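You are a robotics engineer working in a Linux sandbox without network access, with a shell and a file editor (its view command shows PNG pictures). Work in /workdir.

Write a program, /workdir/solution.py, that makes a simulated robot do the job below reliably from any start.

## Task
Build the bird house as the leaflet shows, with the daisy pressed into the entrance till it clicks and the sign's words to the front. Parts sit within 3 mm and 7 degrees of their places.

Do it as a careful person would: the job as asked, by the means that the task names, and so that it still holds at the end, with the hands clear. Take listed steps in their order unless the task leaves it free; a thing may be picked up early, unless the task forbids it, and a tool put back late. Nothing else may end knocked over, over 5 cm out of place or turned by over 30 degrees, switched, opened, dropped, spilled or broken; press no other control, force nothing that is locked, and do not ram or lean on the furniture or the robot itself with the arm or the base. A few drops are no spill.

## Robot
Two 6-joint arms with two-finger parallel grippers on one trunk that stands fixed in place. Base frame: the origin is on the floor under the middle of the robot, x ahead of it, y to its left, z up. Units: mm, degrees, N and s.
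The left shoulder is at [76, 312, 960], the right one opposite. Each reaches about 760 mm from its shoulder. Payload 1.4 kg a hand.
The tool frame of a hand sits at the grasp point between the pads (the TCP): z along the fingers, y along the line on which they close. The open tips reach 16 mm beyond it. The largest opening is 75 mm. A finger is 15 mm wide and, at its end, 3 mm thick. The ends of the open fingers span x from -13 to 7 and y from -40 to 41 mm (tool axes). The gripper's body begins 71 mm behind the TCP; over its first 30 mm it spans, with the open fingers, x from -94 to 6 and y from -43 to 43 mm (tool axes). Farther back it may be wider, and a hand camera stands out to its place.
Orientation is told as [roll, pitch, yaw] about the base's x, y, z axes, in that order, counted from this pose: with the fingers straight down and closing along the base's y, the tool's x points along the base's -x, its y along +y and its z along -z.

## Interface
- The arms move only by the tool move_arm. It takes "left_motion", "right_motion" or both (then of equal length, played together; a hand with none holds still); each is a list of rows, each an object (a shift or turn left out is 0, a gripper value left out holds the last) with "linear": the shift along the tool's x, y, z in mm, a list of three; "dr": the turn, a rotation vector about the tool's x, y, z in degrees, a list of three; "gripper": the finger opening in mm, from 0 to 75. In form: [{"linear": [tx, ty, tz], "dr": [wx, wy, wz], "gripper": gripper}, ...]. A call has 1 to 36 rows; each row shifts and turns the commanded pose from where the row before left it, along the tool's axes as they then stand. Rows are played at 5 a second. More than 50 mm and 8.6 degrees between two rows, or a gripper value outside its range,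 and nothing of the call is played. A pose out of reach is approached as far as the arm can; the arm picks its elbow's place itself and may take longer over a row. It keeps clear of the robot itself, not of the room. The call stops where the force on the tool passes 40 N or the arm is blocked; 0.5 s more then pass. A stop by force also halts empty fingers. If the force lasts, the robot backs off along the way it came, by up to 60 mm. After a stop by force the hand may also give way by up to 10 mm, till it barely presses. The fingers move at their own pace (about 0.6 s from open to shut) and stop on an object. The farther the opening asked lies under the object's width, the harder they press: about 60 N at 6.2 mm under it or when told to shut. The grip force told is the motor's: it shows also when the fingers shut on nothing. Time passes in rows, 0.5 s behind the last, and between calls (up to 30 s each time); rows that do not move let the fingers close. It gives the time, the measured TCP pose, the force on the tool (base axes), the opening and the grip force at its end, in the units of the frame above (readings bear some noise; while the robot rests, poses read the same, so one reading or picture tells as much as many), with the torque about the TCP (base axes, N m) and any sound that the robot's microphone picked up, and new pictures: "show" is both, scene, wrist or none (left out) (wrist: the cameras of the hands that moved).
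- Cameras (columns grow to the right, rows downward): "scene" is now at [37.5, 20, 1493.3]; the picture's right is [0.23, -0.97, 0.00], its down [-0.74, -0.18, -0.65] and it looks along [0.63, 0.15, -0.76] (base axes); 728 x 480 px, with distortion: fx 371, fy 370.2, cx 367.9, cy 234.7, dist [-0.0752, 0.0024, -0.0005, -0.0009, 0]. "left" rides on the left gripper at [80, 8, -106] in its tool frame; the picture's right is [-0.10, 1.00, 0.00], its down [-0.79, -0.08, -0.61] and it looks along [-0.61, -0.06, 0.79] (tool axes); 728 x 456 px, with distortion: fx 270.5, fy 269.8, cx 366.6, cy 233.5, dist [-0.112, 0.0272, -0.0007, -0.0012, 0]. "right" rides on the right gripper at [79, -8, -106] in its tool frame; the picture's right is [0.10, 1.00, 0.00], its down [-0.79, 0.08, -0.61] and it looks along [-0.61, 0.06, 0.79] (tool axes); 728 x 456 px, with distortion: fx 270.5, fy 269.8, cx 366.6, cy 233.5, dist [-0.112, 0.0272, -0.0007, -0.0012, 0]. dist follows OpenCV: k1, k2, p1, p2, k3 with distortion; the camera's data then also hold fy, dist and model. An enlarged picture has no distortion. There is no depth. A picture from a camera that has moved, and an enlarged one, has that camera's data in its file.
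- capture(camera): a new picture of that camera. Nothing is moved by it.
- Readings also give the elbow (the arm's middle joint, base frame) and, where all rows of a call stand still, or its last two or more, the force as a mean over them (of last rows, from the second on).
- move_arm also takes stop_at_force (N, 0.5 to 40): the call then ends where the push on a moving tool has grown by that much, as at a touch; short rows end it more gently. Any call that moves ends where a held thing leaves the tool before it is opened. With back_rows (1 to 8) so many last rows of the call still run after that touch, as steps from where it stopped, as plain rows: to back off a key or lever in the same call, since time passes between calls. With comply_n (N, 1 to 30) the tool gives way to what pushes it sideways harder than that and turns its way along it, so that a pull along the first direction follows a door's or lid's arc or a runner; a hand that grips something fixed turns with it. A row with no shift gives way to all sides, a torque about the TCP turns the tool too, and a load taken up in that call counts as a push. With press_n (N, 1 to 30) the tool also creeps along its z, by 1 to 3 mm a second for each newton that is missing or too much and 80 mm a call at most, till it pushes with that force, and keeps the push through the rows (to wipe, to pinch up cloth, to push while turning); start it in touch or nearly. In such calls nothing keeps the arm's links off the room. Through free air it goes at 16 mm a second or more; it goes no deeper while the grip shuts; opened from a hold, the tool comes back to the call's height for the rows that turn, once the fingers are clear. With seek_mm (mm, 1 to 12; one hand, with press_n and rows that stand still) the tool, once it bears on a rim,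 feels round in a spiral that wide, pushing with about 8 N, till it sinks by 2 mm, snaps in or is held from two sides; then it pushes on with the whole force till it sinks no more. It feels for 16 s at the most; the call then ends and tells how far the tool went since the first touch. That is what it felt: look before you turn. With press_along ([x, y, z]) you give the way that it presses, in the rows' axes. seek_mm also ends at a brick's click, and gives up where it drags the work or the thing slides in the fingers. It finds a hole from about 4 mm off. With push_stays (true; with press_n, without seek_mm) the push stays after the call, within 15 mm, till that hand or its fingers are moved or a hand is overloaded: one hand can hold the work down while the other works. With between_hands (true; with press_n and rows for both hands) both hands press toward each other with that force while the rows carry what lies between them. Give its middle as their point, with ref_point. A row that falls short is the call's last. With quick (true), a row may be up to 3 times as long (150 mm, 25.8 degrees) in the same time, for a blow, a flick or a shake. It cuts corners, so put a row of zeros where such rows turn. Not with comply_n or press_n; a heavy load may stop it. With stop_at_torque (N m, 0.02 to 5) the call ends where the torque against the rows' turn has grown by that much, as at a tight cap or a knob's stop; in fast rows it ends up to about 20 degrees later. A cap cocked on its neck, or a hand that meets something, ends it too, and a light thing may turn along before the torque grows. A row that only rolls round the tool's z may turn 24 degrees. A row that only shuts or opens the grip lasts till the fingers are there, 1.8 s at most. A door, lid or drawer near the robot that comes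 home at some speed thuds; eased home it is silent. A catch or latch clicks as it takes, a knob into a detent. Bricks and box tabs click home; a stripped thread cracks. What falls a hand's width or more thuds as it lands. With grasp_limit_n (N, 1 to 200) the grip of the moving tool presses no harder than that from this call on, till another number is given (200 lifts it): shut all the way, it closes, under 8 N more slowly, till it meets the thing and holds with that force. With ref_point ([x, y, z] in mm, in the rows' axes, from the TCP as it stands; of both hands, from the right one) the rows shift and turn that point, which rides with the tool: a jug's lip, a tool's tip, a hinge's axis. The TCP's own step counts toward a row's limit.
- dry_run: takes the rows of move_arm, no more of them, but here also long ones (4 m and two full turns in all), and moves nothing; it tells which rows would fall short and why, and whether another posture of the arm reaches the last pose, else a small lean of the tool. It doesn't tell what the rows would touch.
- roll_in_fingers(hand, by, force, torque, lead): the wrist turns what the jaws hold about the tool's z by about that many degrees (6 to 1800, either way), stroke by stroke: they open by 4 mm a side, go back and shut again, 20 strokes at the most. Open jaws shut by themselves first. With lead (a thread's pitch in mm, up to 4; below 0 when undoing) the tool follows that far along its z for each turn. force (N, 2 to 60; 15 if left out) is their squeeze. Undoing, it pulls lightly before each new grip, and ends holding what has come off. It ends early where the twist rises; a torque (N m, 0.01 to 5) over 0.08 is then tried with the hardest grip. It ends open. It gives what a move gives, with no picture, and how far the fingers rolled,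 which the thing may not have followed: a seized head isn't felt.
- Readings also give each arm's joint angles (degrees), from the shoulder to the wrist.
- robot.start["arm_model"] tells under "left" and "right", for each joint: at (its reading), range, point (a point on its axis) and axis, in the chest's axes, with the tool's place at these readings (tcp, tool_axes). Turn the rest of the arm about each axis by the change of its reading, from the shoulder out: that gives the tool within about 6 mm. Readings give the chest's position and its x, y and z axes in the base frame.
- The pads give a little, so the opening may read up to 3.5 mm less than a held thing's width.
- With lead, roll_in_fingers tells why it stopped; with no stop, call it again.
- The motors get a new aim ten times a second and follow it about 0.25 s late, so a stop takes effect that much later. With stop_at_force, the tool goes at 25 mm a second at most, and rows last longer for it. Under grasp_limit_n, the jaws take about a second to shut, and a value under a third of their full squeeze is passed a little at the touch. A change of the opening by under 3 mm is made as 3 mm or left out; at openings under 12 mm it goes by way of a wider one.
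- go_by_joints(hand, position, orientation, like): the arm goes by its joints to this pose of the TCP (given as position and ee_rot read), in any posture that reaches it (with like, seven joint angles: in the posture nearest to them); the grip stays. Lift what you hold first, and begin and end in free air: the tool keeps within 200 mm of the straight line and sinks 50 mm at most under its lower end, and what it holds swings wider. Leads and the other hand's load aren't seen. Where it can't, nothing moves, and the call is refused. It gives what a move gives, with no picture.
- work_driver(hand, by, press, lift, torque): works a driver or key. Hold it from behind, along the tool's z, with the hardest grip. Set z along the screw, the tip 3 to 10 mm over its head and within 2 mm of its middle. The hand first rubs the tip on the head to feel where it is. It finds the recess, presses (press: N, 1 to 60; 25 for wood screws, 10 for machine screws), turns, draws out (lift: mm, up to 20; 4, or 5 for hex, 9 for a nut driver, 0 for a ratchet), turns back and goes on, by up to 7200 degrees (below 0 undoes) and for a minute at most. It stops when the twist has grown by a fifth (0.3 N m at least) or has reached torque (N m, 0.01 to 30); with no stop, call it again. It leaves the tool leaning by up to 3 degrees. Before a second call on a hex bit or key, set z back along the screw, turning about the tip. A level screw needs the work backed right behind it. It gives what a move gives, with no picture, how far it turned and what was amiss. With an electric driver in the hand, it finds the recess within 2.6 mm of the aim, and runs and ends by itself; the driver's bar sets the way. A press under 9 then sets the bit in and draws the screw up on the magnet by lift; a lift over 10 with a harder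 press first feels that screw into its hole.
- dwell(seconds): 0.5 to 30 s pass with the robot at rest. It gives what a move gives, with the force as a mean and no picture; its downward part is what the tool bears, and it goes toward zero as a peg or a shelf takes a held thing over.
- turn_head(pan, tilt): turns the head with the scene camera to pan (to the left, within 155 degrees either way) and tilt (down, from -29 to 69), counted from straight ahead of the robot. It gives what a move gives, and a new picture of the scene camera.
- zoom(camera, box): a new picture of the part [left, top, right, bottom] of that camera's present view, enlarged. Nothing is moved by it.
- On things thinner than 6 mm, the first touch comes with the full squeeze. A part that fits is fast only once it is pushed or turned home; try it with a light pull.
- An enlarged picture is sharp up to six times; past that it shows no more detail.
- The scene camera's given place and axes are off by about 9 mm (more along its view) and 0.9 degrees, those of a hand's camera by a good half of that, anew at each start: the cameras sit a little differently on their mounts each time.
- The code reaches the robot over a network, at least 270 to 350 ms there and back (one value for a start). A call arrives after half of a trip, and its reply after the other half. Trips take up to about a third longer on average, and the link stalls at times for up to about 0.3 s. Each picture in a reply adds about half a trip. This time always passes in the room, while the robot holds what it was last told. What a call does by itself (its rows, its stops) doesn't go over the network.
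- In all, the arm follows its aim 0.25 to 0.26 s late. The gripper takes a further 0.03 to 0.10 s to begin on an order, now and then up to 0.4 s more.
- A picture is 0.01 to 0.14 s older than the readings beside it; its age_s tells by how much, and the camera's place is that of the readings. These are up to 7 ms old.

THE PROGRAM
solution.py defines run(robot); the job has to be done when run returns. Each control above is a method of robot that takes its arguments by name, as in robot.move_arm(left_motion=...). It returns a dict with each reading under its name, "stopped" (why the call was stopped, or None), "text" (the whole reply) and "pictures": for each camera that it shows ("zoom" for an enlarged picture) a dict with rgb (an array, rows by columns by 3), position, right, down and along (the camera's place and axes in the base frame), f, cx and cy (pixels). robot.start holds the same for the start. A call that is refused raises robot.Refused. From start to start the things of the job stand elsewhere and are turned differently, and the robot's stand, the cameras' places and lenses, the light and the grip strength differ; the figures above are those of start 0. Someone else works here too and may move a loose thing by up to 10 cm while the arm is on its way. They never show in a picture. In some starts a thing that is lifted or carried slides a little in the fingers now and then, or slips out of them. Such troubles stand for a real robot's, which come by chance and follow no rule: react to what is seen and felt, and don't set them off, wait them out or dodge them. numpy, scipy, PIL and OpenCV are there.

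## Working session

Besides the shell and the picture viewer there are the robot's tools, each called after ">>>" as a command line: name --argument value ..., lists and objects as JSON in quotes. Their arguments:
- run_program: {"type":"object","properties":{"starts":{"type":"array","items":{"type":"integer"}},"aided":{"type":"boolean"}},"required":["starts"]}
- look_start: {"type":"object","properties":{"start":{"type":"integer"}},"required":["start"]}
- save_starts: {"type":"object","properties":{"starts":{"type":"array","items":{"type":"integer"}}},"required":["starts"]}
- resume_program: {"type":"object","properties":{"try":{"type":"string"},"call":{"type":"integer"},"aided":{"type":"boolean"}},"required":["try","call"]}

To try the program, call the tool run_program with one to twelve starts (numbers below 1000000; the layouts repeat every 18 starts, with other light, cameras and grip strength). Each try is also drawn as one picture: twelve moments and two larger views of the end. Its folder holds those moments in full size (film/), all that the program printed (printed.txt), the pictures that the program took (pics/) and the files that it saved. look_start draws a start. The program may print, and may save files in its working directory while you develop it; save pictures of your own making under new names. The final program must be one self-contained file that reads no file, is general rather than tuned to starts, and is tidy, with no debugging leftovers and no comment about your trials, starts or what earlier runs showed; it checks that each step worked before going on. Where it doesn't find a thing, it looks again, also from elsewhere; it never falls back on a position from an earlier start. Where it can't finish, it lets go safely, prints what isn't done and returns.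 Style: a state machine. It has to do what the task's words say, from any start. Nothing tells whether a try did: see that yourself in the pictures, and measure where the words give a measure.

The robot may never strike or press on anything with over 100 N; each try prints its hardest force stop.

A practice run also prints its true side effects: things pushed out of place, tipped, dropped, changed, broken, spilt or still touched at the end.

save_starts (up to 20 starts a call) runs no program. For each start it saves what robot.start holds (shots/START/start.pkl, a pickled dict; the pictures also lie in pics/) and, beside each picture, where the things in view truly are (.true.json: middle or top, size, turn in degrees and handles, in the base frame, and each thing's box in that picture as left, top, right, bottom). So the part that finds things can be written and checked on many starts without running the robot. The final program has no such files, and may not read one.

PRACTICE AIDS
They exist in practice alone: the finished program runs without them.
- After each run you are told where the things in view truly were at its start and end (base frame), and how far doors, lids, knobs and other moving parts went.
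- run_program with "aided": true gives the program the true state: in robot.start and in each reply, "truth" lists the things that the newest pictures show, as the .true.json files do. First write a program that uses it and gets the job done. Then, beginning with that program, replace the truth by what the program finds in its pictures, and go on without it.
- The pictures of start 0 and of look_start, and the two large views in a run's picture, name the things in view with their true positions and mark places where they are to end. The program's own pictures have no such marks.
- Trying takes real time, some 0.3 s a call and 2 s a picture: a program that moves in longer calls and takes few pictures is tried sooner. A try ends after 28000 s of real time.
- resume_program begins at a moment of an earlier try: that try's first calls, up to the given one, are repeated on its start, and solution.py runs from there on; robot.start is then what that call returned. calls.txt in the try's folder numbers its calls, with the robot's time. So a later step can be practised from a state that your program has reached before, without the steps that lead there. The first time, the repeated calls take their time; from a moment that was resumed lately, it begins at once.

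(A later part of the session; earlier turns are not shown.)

```bash
cd /workdir && cat src/g_hand.py src/h_job.py
```

```text
# ---------------------------------------------------------------- what a hand can do

FEELING = [(0, 0), (0, 0)] + [(r * x, r * y) for r in (1.3, 2.6) for x, y in
                              ((0, 1), (0, -1), (1, 0), (-1, 0), (1, 1), (-1, -1), (1, -1), (-1, 1))]


def levelled(pose):
    return standing(*pose[:3, 3], yaw_of(pose))


class Hand(Arm):
    """An arm at work. While it holds a part, hold is that part's pose in the tool's frame."""

    def __init__(self, link, name, scene):
        super().__init__(link, name)
        self.scene, self.other = scene, None
        self.part, self.hold, self.held_gap = None, None, None
        self.parked = tool_pose((190, 520 * self.side, 1020), 55 * self.side)

    def balls(self, opening=None):
        balls = hand_balls(max(self.gap, opening or 0))
        return np.concatenate([balls, placed(self.part.kind.balls, self.hold)[0]]) if self.part else balls

    def room(self, *but):
        other = self.other
        near = norm(other.pose[:3, 3] - other.parked[:3, 3]) > 60
        return Room(self.scene.obstacles(*but), arm_balls(other, other.joints, other.balls())[0] if near else None)

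    def travel(self, *goals, opening=None, margin=14.0):
        """Goes through free air to the first of the goals that it can reach."""
        room, balls = self.room(), self.balls(opening)
        for goal in goals:
            poses = route(self, goal, room, balls, margin)
            if poses:
                self.fly(*poses, opening=opening)
                return
        raise Trouble(f"the {self.name} arm finds no clear way")

    def fly(self, *poses, **options):
        done = self.go(*poses, **options)
        if norm(self.lag[:3, 3]) > 7 or norm(rotvec(self.lag)) > 2:
            self.aim = self.read
        self.check_grip()
        if not done:
            raise Trouble(f"the {self.name} arm was stopped on its way")

    def park(self):
        if norm(self.pose[:3, 3] - self.parked[:3, 3]) > 40:
            if self.scene.bases:
                self.travel(self.parked)
            else:
                self.fly(self.parked)

    def view(self, points=None, margin=12):
        """A picture of the hand's camera, placed in the base frame and enlarged to hold the points."""
        pose = self.pose
        view = self.picture(None if points is None else apply(inv(pose), points), margin)
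        view.pose = pose @ self.mount
        return view

    def in_view(self, *but, plate=None):
        """What may hide things from the hand's camera."""
        held = [(hand.part.kind.shape, hand.pose @ hand.hold) for hand in (self, self.other)
                if hand.part and hand.part not in but]
        return self.cover(self.pose) + self.other.cover(self.other.pose) + held + self.scene.cover(*but, plate=plate)

    def take_bearings(self):
        """Learns the arm's errors from looks at the plate."""
        plate, good = self.scene.bases["plate"], 0
        away = plate[:3, 3] - self.shoulder
        for swing, tilt, height in ((0, 12, 185), (-35, 8, 160), (35, 18, 150), (0, 35, 170), (-15, 0, 210)):
            yaw = np.degrees(np.arctan2(away[1], away[0])) + swing * self.side
            reach = apply(standing(*away, yaw), (-60 - 2 * tilt, 0, 0)) * (1, 1, 0)
            place = self.shoulder * (1, 1, 0) + unit(reach) * min(norm(reach), 420 + 2 * tilt)
            self.travel(*[tool_pose(place + Z * (PLATE_TOP + height + up), yaw, tilt) for up in (0, 40)],
                        margin=18 if good else 35)
            if not good:
                self.calibrate()
            doubt = 0.4 if good else 1.0
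            seen = locate([self.view(apply(plate, PLATE.points), 45 * doubt)], PLATE, plate,
                          np.array((20, 20, 12, 4, 4, 5)) * doubt, flat_span(42 * doubt, 2 * doubt, 8 * doubt, 2 * doubt),
                          self.in_view("plate"))
            if seen.support > 0.7:
                self.learn(plate @ inv(seen.pose) @ self.pose)
                good += 1
                if good == 3:
                    return
        raise Trouble(f"the {self.name} hand's camera does not find the plate")

    def find(self, part, pose):
        """The pose of a standing or lying part as the hand's camera shows it."""
        shape = part.kind.shape
        seen = locate([self.view(apply(pose, shape.points), 30)], shape, pose, (4, 4, 2, 1.2, 1.2, 3),
                      flat_span(9, 0.7, 6, 2), self.in_view(part))
        if seen.support < SURE:
            raise Trouble(f"the {part.kind.name} is not where it was")
        return seen.pose

    def grasp(self, part, grasp, way):
        """Shuts the fingers on a part."""
        self.travel(way.back @ way.part @ grasp.hand, opening=opening_for(grasp, PICK_PLAY))
        hand = self.find(part, way.part) @ grasp.hand
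        self.go(*[shift(way.back[:3, 3] * share) @ hand for share in (0.7, 0.35)], speed=12)
        self.go(hand, speed=8, lag=between(np.eye(4), self.lag, 0.7))
        self.settle(hand)
        self.grip(0)
        self.hold, self.held_gap = inv(grasp.hand), self.gap
        if abs(self.gap - grasp.width + 1.2) > 3.2:
            self.let_go(grasp, way)
            raise Trouble(f"the fingers missed the {part.kind.name}")
        self.part, part.held = part, True

    def take(self, part, plan, out):
        self.grasp(part, plan.grasp, plan.pick)
        part.last, part.step = plan.pick.part, None
        hand = self.pose
        self.go(shift(out / 2) @ hand, shift(out) @ hand, speed=9, lag=self.lag)
        self.check_grip()

    def check_grip(self):
        if self.part and self.gap < max(1.0, self.held_gap - 8):
            raise Trouble(f"the {self.part.kind.name} has slipped from the fingers")

    def let_go(self, grasp, way, lag=None):
        """Opens the fingers and draws them away from the part."""
        lag = self.lag if lag is None else lag
        self.grip(opening_for(grasp, PLACE_PLAY))
        if self.part:
            self.part.held, self.part = False, None
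        hand = self.pose
        self.go(*[shift(way.back[:3, 3] * share) @ hand for share in (0.3, 0.6, 1)], speed=10, lag=lag)

    def sight_held(self, views):
        """Finds where the part sits in the fingers."""
        part, hand = self.part, self.pose
        cover = self.in_view(part)
        seen = locate(views, part.kind.shape, hand @ self.hold, (2, 0.7, 2, 0.8, 2, 0.8),
                      ((4, 1), None, (4, 1), None, (3, 1), None), cover, hand)
        if seen.support < 0.7:
            guesses = [hand @ nudge((x, 0, z, 0, tilt, 0)) @ self.hold
                       for x in (-10, 0, 10) for z in (-10, 0, 10, 20, 30) for tilt in (-24, -12, 0, 12, 24)]
            seen = max(seen, locate(views, part.kind.shape, guesses, (5, 0.7, 5, 0.8, 6, 0.8),
                                    ((5, 1), None, (5, 1), None, (6, 1.5), None), cover, hand),
                       key=lambda sighting: sighting.support)
        if seen.support < 0.5:
            raise Trouble(f"the {part.kind.name} is not to be seen in the fingers")
        self.hold = inv(hand) @ seen.pose

    def sight_base(self, views, name, pose):
        seen = locate(views, BASES[name], pose, (3, 3, 2, 0.8, 0.8, 1.5), flat_span(10, 1, 4, 1),
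                      self.in_view(name, plate=pose if name == "plate" else None))
        if seen.support < SURE:
            raise Trouble("the plate or board is not where it was")
        return seen.pose

    def sight_place(self, place, base):
        """Looks at the held part and at its place. Gives the base's pose and the part's goal, as seen from here."""
        kind, scene = self.part.kind, self.scene
        mouths = np.r_[apply(self.pose @ self.hold, kind.mouth),
                       apply(base @ place.slot @ shift(0, 0, place.sink), kind.mouth)]
        views = [self.view(), self.view((mouths[:, None] + 22 * np.r_[np.eye(3), -np.eye(3)]).reshape(-1, 3))]
        self.sight_held(views)
        base = self.sight_base(views, place.base, base)
        strays = []
        for guide in map(scene.built, place.guides):
            pose = base @ guide.seat
            seen = locate(views, guide.kind.shape, pose, guide.kind.wobble, None, self.in_view(guide, plate=base), pose)
            if seen.support > 0.5:
                guide.seat = inv(base) @ seen.pose
            slot = STEPS[guide.step].slot
            strays.append(min((guide.seat @ twin for twin in guide.kind.twins),
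                              key=lambda seat: norm(rotvec(inv(slot) @ seat))) @ inv(slot))
        goal = place.slot
        if len(strays) == 1:
            goal = strays[0] @ goal
        elif strays:
            ends = apply(goal @ shift(0, 0, place.sink), kind.mouth)
            a, b = (apply(stray, end) for stray, end in zip(strays, ends))
            swing = np.degrees(np.cross(unit(ends[1] - ends[0]), unit(b - a))[2])
            goal = shift((a + b) / 2 - ends.mean(0)) @ about(ends.mean(0), turn(Z * swing)) @ goal
        return base, base @ goal

    def carry(self, plan, place):
        """Brings the held part before its place. Gives the base's pose as the hand's camera shows it."""
        out = plan.place.part[:3, 2]
        self.travel(*[shift(out * (place.sink + height)) @ plan.place.part @ inv(self.hold) for height in (45, 30, HOVER)])
        known = self.scene.bases[place.base]
        base, _ = self.sight_place(place, known)
        if place.base == "plate" and (np.abs(offset(known, base)) < (5, 5, 5, 2, 2, 2)).all():
            self.learn(known @ inv(base) @ (before := self.pose))
            base = self.pose @ inv(before) @ base
        return base

    def line_up(self, plan, place, base):
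        """Brings the part's mouth just before its place, again and again and a little aside where asked.

        Each time that the camera shows it there, yields the part's goal and the arm's lag.
        """
        kind = self.part.kind
        twin = inv(self.scene.goal(place)) @ plan.place.part
        twin = min(kind.twins, key=lambda other: norm(rotvec(inv(other) @ twin)))
        goal, lag, height = base @ place.slot, np.eye(4), 6.0
        for aside in np.array(FEELING) * np.minimum(kind.slack, 0.8):
            for attempt in range(7):
                now = (inv(goal) @ self.pose @ self.hold)[2, 3] - place.sink
                poses = [goal @ shift(*aside, place.sink + height + up) @ twin @ inv(self.hold) for up in (9, 5, 2, 0)]
                if now < 12:
                    poses[:0] = [shift(goal[:3, 2] * 6) @ self.pose, poses[0]]
                else:
                    self.go(poses[0], speed=12, lag=lag)
                self.play([read @ lag for read in self.reads_for(poses)])
                self.check_grip()
                lag, height = between(lag, self.lag, 1.0 if height > 3 else 0.7), 2.5
                base, goal = self.sight_place(place, base)
                mouth = apply(inv(goal) @ self.pose @ self.hold @ inv(twin), kind.mouth) - kind.mouth
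                if (np.abs(mouth[:, :2] - aside) < kind.slack * (1 + 0.25 * attempt)).all():
                    yield goal @ twin, self.lag
                    break

    def still_to_go(self, goal):
        return (inv(goal) @ self.pose @ self.hold)[2, 3]

    def ease_in(self, goal, depth, lag, firmness):
        """Pushes the part along the goal's z till it is that near to it, or till the aim leads it by firmness mm."""
        start, first = self.pose, self.still_to_go(goal)
        pushed = 0.0
        while self.still_to_go(goal) > depth:
            lead = pushed - (first - self.still_to_go(goal))
            if lead > firmness:
                return False
            further = min(self.still_to_go(goal) - depth + 2.5, 30 if first - self.still_to_go(goal) > 3 or first < 12 else 7)
            pushed += min(further, max(firmness + 1 - lead, 2.0)) if further < 8 else further
            self.go(shift(-goal[:3, 2] * pushed) @ start, speed=5, lag=lag)
            self.check_grip()
        return True

    def insert(self, plan, place, base):
        """Puts the held part into its place, and takes the push off it. Gives the arm's lag at rest."""
        for goal, lag in self.line_up(plan, place, base):
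            hover = self.pose
            if self.ease_in(goal, place.sink - 3.5, lag, 6.0):
                entered = self.pose
                height = self.still_to_go(goal)
                self.go(*[shift(-goal[:3, 2] * down) @ entered for down in np.linspace(0, height + 3, 2 + int(height / 15))[1:]],
                        speed=6, lag=lag, stop_at_force=18)
                for _ in range(3):
                    if self.still_to_go(goal) < -0.3 or -(goal[:3, 2] @ (self.aim @ inv(lag) - self.read)[:3, 3]) > 9:
                        break
                    self.play([shift(-goal[:3, 2] * 4) @ self.aim])
                if self.still_to_go(goal) < 1.5:
                    self.go(shift(goal[:3, 2] * 2) @ self.pose, speed=6, lag=lag)
                    return lag
            self.go(hover, speed=8, lag=lag)
        raise Trouble(f"the {self.part.kind.name} does not go in")

    def check_seat(self, part, place, twin_goal):
        """Looks where a part that has been let go sits on its base."""
        known = self.scene.bases[place.base]
        views = [self.view(), self.view(apply(twin_goal, part.kind.shape.points))]
        base = self.sight_base(views, place.base, known)
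        pose = base @ inv(known) @ twin_goal
        seen = locate(views, part.kind.shape, pose, np.array(part.kind.wobble) * 2, ((2, 0.5), (2, 0.5), (12, 1), None, None, None),
                      self.in_view(part, plate=base if place.base == "plate" else None), pose)
        return inv(base) @ seen.pose, seen.support, offset(pose, seen.pose)

    def stroke(self, handle, goal):
        """The grasp, way and plate poses with which the hand gets the plate farthest toward a goal by a built-in part."""
        scene, plate = self.scene, self.scene.bases["plate"]
        way, swing = goal[:3, 3] - plate[:3, 3], wrap(yaw_of(goal) - yaw_of(plate))
        path = [shift(way * share) @ plate for share in np.linspace(0, 1, 2 + int(norm(way) / 15))]
        path += [path[-1] @ turn(Z * swing * share) for share in np.linspace(0, 1, 2 + int(abs(swing) / 6))[1:]]
        usable, best = usable_grasps(self, handle.kind), None
        fixed = self.room("plate", *[part for part in scene.parts if part.step is not None])
        for twin in handle.kind.twins:
            pose = scene.pose_of(handle) @ twin
            for k, way in ways(self, handle.kind, range(min(8, len(usable))), pose, Z * 5, self.room(handle), PICK_PLAY, [np.eye(4)]).items():
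                hands = np.array(path) @ inv(plate) @ pose @ usable[k].hand
                joints, slack = self.solve(np.r_[hands, backs(hands[0])[1] @ hands])
                fine = ((slack > 7) & (fixed.gap(arm_balls(self, joints, hand_balls(40))) > 8)).reshape(2, -1).all(0)
                length = np.argmin(np.r_[fine, False])
                cost = usable[k].cost + way.cost - length
                if length > 1 and (best is None or cost < best[0]):
                    best = cost, usable[k], way, path[:length]
        return best

    def shove(self, handle, grasp, way, path):
        """Takes the plate along a path by a built-in part."""
        self.grasp(handle, grasp, way)
        lag, grip = self.lag, inv(path[0]) @ self.pose
        self.go(*[shift(0, 0, -2) @ plate @ grip for plate in path[1:]], speed=10, lag=lag, stop_at_force=20)
        for last in (False, True):
            seen = locate([self.view()], PLATE, self.pose @ inv(grip), (6, 6, 2, 1, 1, 6), flat_span(14, 1, 14, 1.5), self.in_view("plate", plate=self.pose @ inv(grip)))
            if seen.support < SURE:
                break
            plate = standing(*seen.pose[:2, 3], PLATE_TOP, yaw_of(seen.pose))
            self.scene.bases["plate"] = plate
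            further = path[-1] @ inv(plate) @ self.pose
            if last or (np.abs(offset(plate, path[-1])) < (4, 4, 9, 9, 9, 2.5)).all() or self.solve([further])[1][0] < 2:
                self.go(seen.pose @ inv(path[0]) @ way.part @ grasp.hand, speed=6, lag=lag)
                self.settle(seen.pose @ inv(path[0]) @ way.part @ grasp.hand, 1.5)
                break
            self.go(further, speed=6, lag=self.lag)
        self.let_go(grasp, way._replace(back=backs(self.pose)[1]))


# ---------------------------------------------------------------- the job

class Job:
    """The state machine: each state is a method that gives the next one."""

    def __init__(self, robot):
        self.link = Link(robot)
        self.scene = Scene(self.link)
        self.hands = [Hand(self.link, name, self.scene) for name in ("left", "right")]
        for hand, other in zip(self.hands, self.hands[::-1]):
            hand.other = other
        self.unready = list(self.hands)
        self.part = self.plan = self.place = self.out = self.base = None
        self.setbacks = 0

    def run(self):
        state = self.survey
        while state:
            try:
                state = state()
            except Trouble as trouble:
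                print(f"Setback: {trouble}.")
                self.setbacks += 1
                state = self.recover if self.setbacks < 3 else None

    def survey(self):
        for hand in self.hands:
            hand.park()
        self.scene.survey()
        return self.take_bearings if self.unready else self.choose

    def take_bearings(self):
        self.unready[0].take_bearings()
        self.unready.pop(0).park()
        return self.take_bearings if self.unready else self.survey

    def choose(self):
        scene = self.scene
        steps = [step for step in range(len(STEPS)) if scene.built(step) is None]
        if not steps:
            return None
        if len(steps) < len(STEPS) and (np.abs(offset(scene.home(), scene.bases["plate"])) > (12, 12, 9, 9, 9, 6)).any():
            return self.turn_plate
        kind = STEPS[steps[0]].kind
        places = [Place("plate", STEPS[k].slot, STEPS[k].guides, kind.sink, k) for k in steps if STEPS[k].kind is kind]
        if len(steps) == len(STEPS):
            places = sorted(places[2:], key=lambda place: norm(scene.goal(place)[:3, 3] - self.hands[0].shoulder))
        parts = sorted((part for part in scene.standing() if part.kind is kind and part.step is None),
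                       key=lambda part: norm(part.pose[:3, 3] - scene.bases["plate"][:3, 3]))
        if not parts:
            raise Trouble(f"no {kind.name} is to be seen")
        self.place, self.out = places[0], Z * RISE
        for self.part in parts:
            hands = sorted(self.hands, key=lambda hand: norm(hand.shoulder - self.part.pose[:3, 3]))
            self.plan = direct_plan(hands, kind, self.part.pose, self.out, scene.goal(self.place), hands[0].room(self.part))
            if self.plan:
                return self.pick
        raise Trouble(f"the {kind.name} cannot be brought to its place")

    def turn_plate(self):
        scene = self.scene
        strokes = [(stroke, hand, handle) for handle in scene.parts if handle.step is not None and handle.kind is A_POST
                   for hand in self.hands if (stroke := hand.stroke(handle, scene.home()))]
        if not strokes:
            raise Trouble("the plate cannot be turned")
        stroke, hand, handle = min(strokes, key=lambda option: option[0][0])
        hand.shove(handle, *stroke[1:])
        return self.survey

    def pick(self):
        self.plan.arm.take(self.part, self.plan, self.out)
        return self.carry

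    def carry(self):
        self.base = self.plan.arm.carry(self.plan, self.place)
        return self.insert

    def insert(self):
        hand = self.plan.arm
        lag = hand.insert(self.plan, self.place, self.base)
        self.part.pose = self.plan.place.part
        hand.let_go(self.plan.grasp, self.plan.place, lag)
        return self.check

    def check(self):
        part = self.part
        seat, support, miss = self.plan.arm.check_seat(part, self.place, self.plan.place.part)
        print(part.kind.name, self.place.step, round(support, 2), miss, SPY._n)
        if support > 0.5 and norm(miss[:3]) < 2.5 and norm(miss[3:]) < 6:
            part.step, part.seat = self.place.step, seat
        else:
            part.pose = None
            raise Trouble(f"the {part.kind.name} does not sit right")
        return self.survey if self.place.step < 7 else None

    def recover(self):
        for hand in self.hands:
            if hand.part:
                return None
        return self.survey


def run(robot):
    Job(robot).run()
```

```bash
cd /workdir && cat mk.sh dry.sh dev/probe.py dev/spy.py dev/dv.py dev/dry.py dev/off.py dev/fake.py; ls runs runs/012_start0 | head -50
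```

```text
#!/bin/bash
# dev build: sources + optional experiment files + probes
cd /workdir; cat src/*.py dev/probe.py "$@" dev/spy.py > solution.py; python -m py_compile solution.py
cd /workdir; export OMP_NUM_THREADS=1
a=();b=();n=0;for i in "$@"; do if ((n++%2)); then a+=($i); else b+=($i); fi; done
python dev/dry.py ${a[@]} > /tmp/a0 2>&1 & python dev/dry.py ${b[@]} > /tmp/a1 2>&1; wait; cat /tmp/a0 /tmp/a1

KN={'corner post':A_POST,'side wall':A_WALL,'plain gable':A_GABLE,'entrance gable':AN_ENTRANCE,'daisy ring':A_DAISY,'garden sign':A_SIGN,'picket fence':A_FENCE,'pitched roof':A_ROOF,'wooden bird':A_BIRD}
NAMES={id(k.shape):k.name for k in KN.values()};NAMES.update({id(v):k for k,v in BASES.items()})
_locate=locate
_vis=open('vision.txt','w')
def locate(views,shape,pose,spread,span=None,cover=(),axes=None):
    s=_locate(views,shape,pose,spread,span,cover,axes);pose=min(np.reshape(pose,(-1,4,4)),key=lambda p:norm(offset(p,s.pose)))
    _vis.write(f"{SPY._n} {NAMES.get(id(shape))} sup={s.support:.2f} n={s.count:.0f} d={offset(pose,s.pose)} at={s.pose[:3,3].round(1)} yaw={yaw_of(s.pose):.1f} up={s.pose[2,2]:.2f}\n");_vis.flush()
    LOG.append((SPY._n,NAMES.get(id(shape)),[(getattr(v,'call',None),v.pose) for v in views],pose,s.pose,s.support))
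    return s
_vinit=View.__init__
def _vi(self,picture): _vinit(self,picture);self.call=SPY._n
View.__init__=_vi
def report(sc):
    print('bases',{k:(v[:2,3].round(1).tolist(),round(float(yaw_of(v)),1)) for k,v in sc.bases.items()})
    for p in sc.parts:
        T=sc.pose_of(p)
        print('  ',p.kind.name,p.step,None if T is None else (apply(T,p.kind.shape.middle).round(1),round(float(yaw_of(T)),1),round(float(np.degrees(np.arccos(min(1,T[2,2])))),1)))


import pickle, time, sys, traceback
np.set_printoptions(precision=2,suppress=True,linewidth=170)
LOG=[]
class Spy:
    def __init__(s,robot):
        s._r=robot;s.start=robot.start;s.Refused=robot.Refused;s._n=0;s._f=open('spy.txt','w');s.truth=robot.start.get('truth');s._t=0
    def __getattr__(s,name):
        def f(**k):
            r=getattr(s._r,name)(**k);s._n+=1
            if r.get('truth'): s.truth=r['truth']
            h='left' if 'left_motion' in k or k.get('camera')=='left' or k.get('hand')=='left' else 'right'
            extra=[l for l in r['text'].split('\n') if not l.startswith(('time_s','left','right','chest','head pan'))]
            line=f"{s._n} {name} "+str({a:(len(b) if 'motion' in a else b) for a,b in k.items()})
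            if 'left_position' in r:
                s._t=r['time_s']
                line+=f" t={r['time_s']} p={r[h+'_position']} r={r[h+'_ee_rot']} f={r[h+'_force']} gap={r[h+'_finger_gap']} g={r[h+'_grip_force']}"
                odd=[a for a in r if not a.startswith(('time_s','left','right','chest','head pan','text','pictures','truth','stopped'))]
                line+=f" stopped={r['stopped']} "+str({a:r[a] for a in odd})+' | '.join(extra)[:300]
            s._f.write(line+'\n');s._f.flush()
            return r
        return f
_run=run
def run(robot):
    global SPY
    SPY=Spy(robot)
    try: _run(SPY)
    except Exception: traceback.print_exc(file=sys.stdout)
    pickle.dump(LOG,open('log.pkl','wb'))
    print('cpu',time.process_time(),'calls',SPY._n,'t',SPY._t)
import sys,glob,json,pickle,time
for f in sorted(glob.glob('/workdir/src/*.py')):
    exec(compile(open(f).read(),f,'exec'))
np.set_printoptions(precision=2,suppress=True,linewidth=170)
def load(p):
    p=p[:-4] if p.endswith('.png') else p
    d=json.load(open(p+'.json'));d['rgb']=cv2.imread(p+'.png')[...,::-1].copy();return View(d)
def draw(view,things,cover=(),s=1,im=None,color=(0,0,255)):
    if im is None: im=cv2.resize(view.rgb[...,::-1],None,fx=s,fy=s,interpolation=cv2.INTER_CUBIC)
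    for sh,T in things:
        o=Outline(view,sh,T,cover)
        for p in o.pixels:
            q=(p+.5)*s-.5
            cv2.circle(im,(int(q[0]*16),int(q[1]*16)),10,color,-1,cv2.LINE_AA,4)
    return im
def sheet(ims,cols=2,name='v',size=None):
    size=size or ims[0].shape[1::-1]
    ims=[cv2.resize(i,size,interpolation=cv2.INTER_AREA) for i in ims]
    ims+=[np.zeros_like(ims[0])]*(-len(ims)%cols)
    cv2.imwrite(f'/workdir/dev/{name}.png',np.vstack([np.hstack(ims[i:i+cols]) for i in range(0,len(ims),cols)]))
def start(i): return pickle.load(open(f'/workdir/shots/{i}/start.pkl','rb'))
def truth(i):
    out={}
    for cam in ('scene','left','right'):
        for th in json.load(open(f'/workdir/shots/{i}/pics/000_{cam}.true.json'))['things']:
            if th['centre'] not in [t['centre'] for t in out.get(th['name'],[])]: out.setdefault(th['name'],[]).append(th)
    return out
def asview(d):
    v=View.__new__(View);v.__dict__.update(d);return v
# kinematic dry run of the whole job: perfect arms, perfect vision
exec(open('/workdir/dev/off.py').read())
import types,traceback
class DryRobot:
    Refused=RuntimeError
    def __init__(s,i):
        s.start=start(i);s.state=dict(s.start);s.n=0;s.rows=0
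        s.ch={h:Chain(s.start['arm_model'][h],np.array(s.start['chest position'])) for h in('left','right')}
        s.T={h:frame(Rotation.from_euler('xyz',s.start[h+'_ee_rot'],degrees=True).as_matrix(),s.start[h+'_position'])@DOWN for h in s.ch}
        s.width={'left':0,'right':0}
    def move_arm(s,**k):
        s.n+=1;s.state=dict(s.state,stopped=None,text='')
        for h in s.ch:
            rows=k.get(h+'_motion',[]);s.rows+=len(rows);assert len(rows)<=36
            for r in rows:
                assert norm(r['linear'])<50 and norm(r['dr'])<8.6,r
                s.T[h]=s.T[h]@nudge(np.r_[r['linear'],r['dr']])
                if 'gripper' in r: s.state[h+'_finger_gap']=max(r['gripper'],s.width[h]-1)
            if rows:
                q,m=s.ch[h].solve(s.T[h]);assert m[0]<1 and s.ch[h].room(q)[0]>-1,('reach',m,q)
                s.state.update({h+'_position':s.T[h][:3,3].copy(),h+'_ee_rot':Rotation.from_matrix((s.T[h]@DOWN)[:3,:3]).as_euler('xyz',degrees=True),h+'_joint angles':np.insert(q[0],2,0)})
        return s.state
    def dwell(s,**k): return s.state
class SPY: _n=0
def locate(views,shape,g,*a,**k): return Sighting(np.reshape(g,(-1,4,4))[0],0.9,100)
Hand.view=lambda s,*a,**k:None
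Hand.calibrate=lambda s:True
Scene.close_view=lambda s,*a,**k:None
_g=Hand.grasp
def _grasp(s,part,grasp,way,*a,**k):
    s.link.robot.width[s.name]=grasp.width;OUT.append(f'{part.kind.name[:3]}:{s.name[0].upper()}{grasp.width:.0f}/{grasp.tilt}');return _g(s,part,grasp,way,*a,**k)
Hand.grasp=_grasp
_s=Hand.shove
def _shove(s,*a):
    _s(s,*a);OUT[-1]+=f'(turn>{yaw_of(s.scene.bases["plate"]):.0f})'
Hand.shove=_shove
_t=Hand.travel
def _travel(s,*a,**k):
    try: return _t(s,*a,**k)
    except Trouble: OUT.append('NOWAY@'+traceback.extract_stack()[-2].name);raise
Hand.travel=_travel
def dry(i,edit=None):
    global OUT
    OUT=[];r=DryRobot(i);job=Job(r);sc=job.scene;P,BL,BR,parts=layout(i)
    if not any(k is A_BIRD for k,_ in parts): parts.append((A_BIRD,BR@shift(100,85,12)))
    if not any(k is A_ROOF for k,_ in parts): parts.append((A_ROOF,BR@shift(-45,80,66)))
    if not any(k is A_DAISY for k,_ in parts): parts.append((A_DAISY,BR@shift(-30,-30,9)))
    def survey():
        if not sc.bases:
            sc.bases.update(plate=P,left=BL,right=BR)
            for p in sc.parts: p.pose=parts.pop([k is p.kind for k,_ in parts].index(True))[1]
            if edit: edit(sc)
    sc.survey=survey;t=time.time()
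    globals()['print']=lambda *a,**k:OUT.append(str(a[0])) if isinstance(a[0],str) and a[0].endswith('.') else None
    try: job.run()
    except Exception: OUT.append(traceback.format_exc(limit=-3))
    del globals()['print']
    print(i,f'{time.time()-t:.0f}s calls={r.n} rows={r.rows} built={sum(p.step is not None for p in sc.parts)}',' '.join(OUT),flush=True)
if __name__=='__main__':
    for i in sys.argv[1:]: dry(int(i))
exec(open('/workdir/dev/dv.py').read())
class FR:
    def __init__(s,i): s.start=start(i)
KN={'corner post':A_POST,'side wall':A_WALL,'plain gable':A_GABLE,'entrance gable':AN_ENTRANCE,'daisy ring':A_DAISY,'garden sign':A_SIGN,'picket fence':A_FENCE,'pitched roof':A_ROOF,'wooden bird':A_BIRD}
def true_pose(t):
    k=KN[t['name']]
    if k is A_BIRD and t['tilt']>60: return standing(*t['centre'],t['yaw'])@turn(X*90)@shift(0.9,0,-11)
    T=standing(t['centre'][0],t['centre'][1],t['foot_top_z'][0]-k.shape.points[:,2].min(),t['yaw'])
    return T@shift(.9,0,0) if k is A_BIRD else T
def layout(i):
    T=truth(i);parts=[(KN[n],true_pose(t)) for n in KN for t in T.get(n,[])]
    t=T['lawn plate'][0];P=standing(*t['centre'][:2],766,t['yaw'])
    g=[p for k,p in parts if k is AN_ENTRANCE][0];BL=standing(g[0,3],g[1,3],756,yaw_of(g))@shift(-65,-90,0)
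    s=[p for k,p in parts if k is A_SIGN]
    if s: BR=standing(s[0][0,3],s[0][1,3],756,yaw_of(s[0]))@shift(-95,30,0)
    else: BR=shift(0,-590,0)@BL
    for side,B in (('left',BL),('right',BR)):
        for k,p,_ in HOLDERS[side]:
            Q=B@shift(p)
            if k is not A_BIRD and not any(norm(q[:2,3]-Q[:2,3])<20 for _,q in parts): parts.append((k,Q))
    return P,BL,BR,parts
def arms(i):
    l=Link(FR(i));return {h:Arm(l,h) for h in ('left','right')}

def sim(i,P2,only=None):
    P,BL,BR,parts=layout(i);A=arms(i);mid=(BL[:3,3]+BR[:3,3])/2
    fixed=SURROUNDINGS+[(SCENERY,shift(mid[0],mid[1],0)),(BOARDS['left'],BL),(BOARDS['right'],BR),(PLATE,P2)];done=[];out=[]
    for k,slot,_ in STEPS:
        c=[n for n,(kk,_) in enumerate(parts) if kk is k]
        if not c: out.append((k.name,None));done.append((k.solid,P2@slot));continue
        c.sort(key=lambda n:abs(parts[n][1][1,3]))
        if only is None or k in only:
            pl=[]
            for n in c[:2]:
                room=Room(fixed+done+[(kk.solid,q) for m,(kk,q) in enumerate(parts) if m!=n])
                p=direct_plan(sorted(A.values(),key=lambda a:norm(a.shoulder-parts[n][1][:3,3])),k,parts[n][1],Z*RISE,P2@slot,room)
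                if p: pl.append((p.cost,n,p))
                if p and p.cost<3: break
            out.append((k.name,min(pl)[2] if pl else False));c=[min(pl)[1]] if pl else c
        parts.pop(c[0])
        done.append((k.solid,P2@slot))
    return out
def brief(out): return ' '.join(n[:3]+('?' if p is None else ' XX' if p is False else f':{p.arm.name[0].upper()}{p.grasp.width:.0f}/{p.grasp.tilt}({p.cost:.1f})') for n,p in out)
exec(open('/workdir/dev/off.py').read())
class FakeLink:
    """Replays scene pictures of a start from all runs that took them with parked arms."""
    def __init__(s,i,runs=('009','010')):
        s.src=[];s.full=None;s.n=0
        for r in runs:
            for p in sorted(glob.glob(f'/workdir/runs/{r}_start{i}/pics/*.png'))[3:]:
                if 'scene' in p: s.full=p
                elif 'zoom' in p: s.src.append(load(p))
        s.src.append(load(s.full));s.src.sort(key=lambda v:v.focal[0])
    def call(s,*a,**k):
        d=json.load(open(s.full[:-4]+'.json'));d['rgb']=cv2.imread(s.full)[...,::-1].copy();return {'pictures':{'scene':d}}
    def enlarge(s,camera,lens,points,margin):
        s.n+=1
        px=lens.pixels(np.asarray(points));size=np.array([lens.width,lens.height])
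        low,high=(px.min(0)-margin).clip(0,size),(px.max(0)+margin).clip(0,size)
        k=1/max(((high-low)/size).max(),1/6);mid=(low+high)/2
        v=load(s.full);c=cv2.undistortPoints(((mid-v.centre)/v.focal).reshape(1,1,2),np.eye(3),v.dist)[0,0]
        v.focal=v.focal*k;v.centre=size/2-c*v.focal;v.dist=np.zeros(5)
        g=np.stack(np.meshgrid(np.arange(size[0]),np.arange(size[1])),-1);rays=np.concatenate([(g-v.centre)/v.focal,np.ones(g.shape[:2]+(1,))],-1)*100
        out=np.zeros_like(v.rgb)
        for src in s.src:
            p=src.pixels(rays).astype(np.float32);m=src.inside(p,1)
            if m.any(): out[m]=cv2.remap(src.rgb,p,None,cv2.INTER_CUBIC)[m]
        v.rgb=out;return v
def compare(sc,i):
    P,BL,BR,parts=layout(i);M=P@inv(sc.bases['plate']);out=[]
    for n,B in (('left',BL),('right',BR)): out.append(f"{n}:{norm((M@sc.bases[n])[:3,3]-B[:3,3]):.0f}")
    for p in sc.parts:
        if p.pose is None: out.append(p.kind.name+':NONE');continue
        c=[(norm(apply(M@p.pose,p.kind.shape.middle)-apply(q,p.kind.shape.middle)),min(norm(offset(M@p.pose@t,q)[3:]) for t in p.kind.twins)) for k,q in parts if k is p.kind]
        if c and (min(c)[0]>4 or min(c)[1]>4): out.append(f'{p.kind.name}:{min(c)[0]:.0f}mm/{min(c)[1]:.0f}deg')
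    return ' '.join(out)
runs:
002_start0
003_start0
004_start0
004_start4
005_start3
006_start3
007_start2
008_start2
008_start20
009_start0
009_start1
009_start2
009_start3
009_start4
009_start5
009_start6
009_start7
009_start8
010_start1
010_start13
010_start2
010_start6
010_start7
010_start8
011_start0
011_start2
012_start0
012_start8

runs/012_start0:
calls.txt
film
film.png
log.pkl
pics
printed.txt
solution.py
spy.txt
vision.txt
```

```bash
cd /workdir && cat runs/012_start0/printed.txt; cat runs/012_start8/printed.txt; tail -n 100 runs/012_start0/spy.txt | cut -c1-230 | grep -v -E "capture|zoom" | head -70
```

```text
Setback: the right arm finds no clear way.
Setback: the right arm finds no clear way.
post 3 0.89 [ 0.04 -0.31  0.13 -0.09 -0.34 -1.87] 117
post 0 0.89 [ 0.22 -0.14  0.21  0.2  -0.83  0.34] 168
post 1 0.83 [-0.2  -0.21 -0.2  -0.11  0.61 -1.45] 228
post 2 0.89 [ 0.02  0.02  0.39  0.02 -0.27 -1.71] 256
Traceback (most recent call last):
  File "solution.py", line 1769, in run
    try: _run(SPY)
         ~~~~^^^^^
  File "solution.py", line 1723, in run
    Job(robot).run()
    ~~~~~~~~~~~~~~^^
  File "solution.py", line 1639, in run
    state = state()
  File "solution.py", line 1699, in insert
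    lag = hand.insert(self.plan, self.place, self.base)
  File "solution.py", line 1553, in insert
    for goal, lag in self.line_up(plan, place, base):
                     ~~~~~~~~~~~~^^^^^^^^^^^^^^^^^^^
  File "solution.py", line 1525, in line_up
    self.play([read @ lag for read in self.reads_for(poses)])
    ~~~~~~~~~^^^^^^^^^^^^^^^^^^^^^^^^^^^^^^^^^^^^^^^^^^^^^^^^
  File "solution.py", line 809, in play
    reply = self.link.call("move_arm", **{f"{self.name}_motion": rows}, **options)
  File "solution.py", line 840, in call
    reply = getattr(self.robot, control)(**arguments)
  File "solution.py", line 1752, in f
    r=getattr(s._r,name)(**k);s._n+=1
Refused: row 2 steps farther than a row can; nothing moved
cpu 46.682689783 calls 440 t 689.2
post 2 0.78 [ 0.49 -0.1   0.11 -0.12 -0.59 -0.3 ] 85
post 0 0.82 [ 0.28  0.03  0.35  0.13 -0.62  0.18] 182
post 1 0.8 [ 0.24  0.06 -0.15 -0.18 -0.19 -0.26] 256
post 3 0.88 [ 0.75 -0.05  0.07 -0.11 -0.26  0.33] 292
side wall 4 0.88 [-0.14 -0.27  0.6   0.24 -0.9   0.1 ] 429
side wall 5 0.86 [-0.25 -0.04  0.44 -0.16 -0.78  0.52] 472
Setback: the plate or board is not where it was.
cpu 91.937324768 calls 495 t 830.2
342 move_arm {'left_motion': 6} t=582.1 p=[448.8, 0.9, 959.4] r=[-0.2, -29.1, -3.1] f=[0.5, -0.8, 6.4] gap=3.1 g=59.8 stopped=None {}
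345 move_arm {'left_motion': 6} t=585.5 p=[450.6, -0.3, 959.4] r=[-0.8, -29.2, -1.5] f=[0.1, -1.2, 6.2] gap=3.1 g=59.5 stopped=None {}
348 move_arm {'left_motion': 6} t=588.8 p=[449.2, 1.2, 959.0] r=[-0.4, -28.9, -2.0] f=[-0.1, -1.1, 6.5] gap=3.1 g=59.4 stopped=None {}
351 move_arm {'left_motion': 6} t=592.1 p=[448.1, 5.9, 953.0] r=[0.6, -27.9, -1.3] f=[2.8, -2.0, 8.5] gap=3.1 g=60.7 stopped=None {}
354 move_arm {'left_motion': 6} t=595.5 p=[450.4, 4.0, 953.8] r=[0.0, -29.5, -2.2] f=[1.1, -1.7, 8.5] gap=3.1 g=60.2 stopped=None {}
357 move_arm {'left_motion': 6} t=598.8 p=[451.4, 5.6, 954.0] r=[-0.2, -29.9, 0.6] f=[1.6, 0.1, 8.6] gap=3.1 g=59.8 stopped=None {}
360 move_arm {'left_motion': 6} t=602.1 p=[447.8, 4.9, 954.0] r=[0.1, -29.9, 2.1] f=[1.2, -0.5, 9.3] gap=3.1 g=60.5 stopped=None {}
363 move_arm {'left_motion': 6} t=605.5 p=[445.5, 5.4, 953.7] r=[0.1, -29.4, 3.1] f=[1.2, -1.2, 9.7] gap=3.1 g=59.7 stopped=None {}
366 move_arm {'left_motion': 6} t=608.8 p=[449.6, 5.2, 954.3] r=[0.2, -30.8, 5.7] f=[2.9, -1.4, 9.4] gap=3.1 g=59.5 stopped=None {}
369 move_arm {'left_motion': 6} t=612.1 p=[440.4, 8.0, 939.4] r=[1.5, -27.9, 6.3] f=[-1.5, 0.6, 2.1] gap=3.1 g=60.0 stopped=None {}
372 move_arm {'left_motion': 6} t=615.5 p=[442.4, 5.8, 934.1] r=[1.7, -28.1, 6.0] f=[1.5, -1.0, 0.3] gap=3.1 g=60.0 stopped=None {}
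375 move_arm {'left_motion': 6} t=619.0 p=[443.9, 5.1, 946.8] r=[2.0, -29.2, 0.7] f=[0.7, -0.9, 0.3] gap=3.1 g=60.3 stopped=None {}
378 move_arm {'left_motion': 6} t=622.3 p=[448.3, 4.8, 960.4] r=[0.0, -31.6, 0.7] f=[2.6, -2.2, 2.4] gap=3.1 g=59.9 stopped=None {}
381 move_arm {'left_motion': 6} t=625.6 p=[453.7, 3.8, 960.3] r=[-0.4, -31.5, 1.1] f=[0.6, -1.6, 4.5] gap=3.1 g=60.4 stopped=None {}
384 move_arm {'left_motion': 6} t=629.0 p=[454.4, 5.6, 959.9] r=[-0.7, -31.1, 1.4] f=[1.0, -1.2, 4.9] gap=3.1 g=60.3 stopped=None {}
387 move_arm {'left_motion': 6} t=632.3 p=[456.2, 6.2, 959.5] r=[-0.1, -31.0, 1.2] f=[1.7, -1.3, 7.0] gap=3.1 g=60.2 stopped=None {}
390 move_arm {'left_motion': 6} t=635.6 p=[455.1, 5.4, 959.4] r=[-0.2, -30.7, 1.1] f=[0.7, -0.7, 5.9] gap=3.1 g=60.0 stopped=None {}
393 move_arm {'left_motion': 6} t=638.9 p=[454.9, 3.8, 959.2] r=[-1.0, -30.8, 1.4] f=[0.5, -1.0, 7.7] gap=3.1 g=60.3 stopped=None {}
396 move_arm {'left_motion': 6} t=642.2 p=[454.9, 4.6, 958.8] r=[-0.4, -29.8, 1.0] f=[0.5, 0.1, 7.9] gap=3.1 g=60.3 stopped=None {}
399 move_arm {'left_motion': 6} t=645.6 p=[456.7, 2.9, 958.5] r=[-0.7, -30.2, 1.3] f=[1.5, -0.6, 9.4] gap=3.1 g=60.1 stopped=None {}
402 move_arm {'left_motion': 6} t=649.1 p=[453.6, 4.6, 957.9] r=[-0.9, -29.9, 1.5] f=[-1.5, 2.2, 8.6] gap=3.1 g=60.0 stopped=None {}
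405 move_arm {'left_motion': 6} t=652.6 p=[456.9, 3.5, 957.9] r=[-1.1, -30.1, 1.8] f=[1.2, 0.2, 11.4] gap=3.1 g=60.2 stopped=None {}
408 move_arm {'left_motion': 6} t=655.9 p=[454.2, 4.7, 957.5] r=[-1.2, -29.3, 1.7] f=[-0.1, 0.9, 12.4] gap=3.1 g=59.8 stopped=None {}
411 move_arm {'left_motion': 6} t=659.2 p=[457.8, 2.7, 957.1] r=[-1.3, -29.6, 1.9] f=[0.7, -0.6, 14.8] gap=3.1 g=59.8 stopped=None {}
414 move_arm {'left_motion': 6} t=662.5 p=[455.0, 4.2, 956.8] r=[-1.2, -29.3, 1.6] f=[-0.4, 1.1, 15.0] gap=3.1 g=60.3 stopped=None {}
417 move_arm {'left_motion': 6} t=665.9 p=[454.4, 5.9, 956.3] r=[-1.0, -28.8, 1.6] f=[1.4, -1.7, 17.5] gap=3.1 g=59.5 stopped=None {}
420 move_arm {'left_motion': 6} t=669.3 p=[453.6, 5.0, 955.9] r=[-0.9, -28.6, 1.6] f=[0.4, 0.6, 17.6] gap=3.1 g=60.3 stopped=None {}
423 move_arm {'left_motion': 6} t=672.6 p=[454.5, 5.6, 955.0] r=[-0.9, -28.5, 1.7] f=[0.5, -0.8, 17.2] gap=3.1 g=60.3 stopped=None {}
426 move_arm {'left_motion': 6} t=675.9 p=[446.9, 6.9, 951.3] r=[-0.1, -25.8, 0.9] f=[0.2, 0.2, 20.4] gap=3.1 g=59.5 stopped=None {}
429 move_arm {'left_motion': 6} t=679.2 p=[445.4, 7.8, 950.5] r=[-0.3, -25.2, 1.0] f=[-1.5, -0.5, 20.5] gap=3.1 g=59.7 stopped=None {}
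432 move_arm {'left_motion': 6} t=682.6 p=[444.4, 8.1, 949.8] r=[-0.4, -24.3, 1.1] f=[-2.5, 0.9, 20.2] gap=3.1 g=60.1 stopped=None {}
435 move_arm {'left_motion': 6} t=685.9 p=[443.7, 8.0, 948.9] r=[-0.1, -23.8, 1.3] f=[-0.9, -0.5, 21.7] gap=3.1 g=60.1 stopped=None {}
438 move_arm {'left_motion': 6} t=689.2 p=[416.0, 15.1, 898.4] r=[3.9, -13.7, -1.2] f=[-2.0, -1.6, 8.0] gap=3.1 g=59.9 stopped=None {}
```

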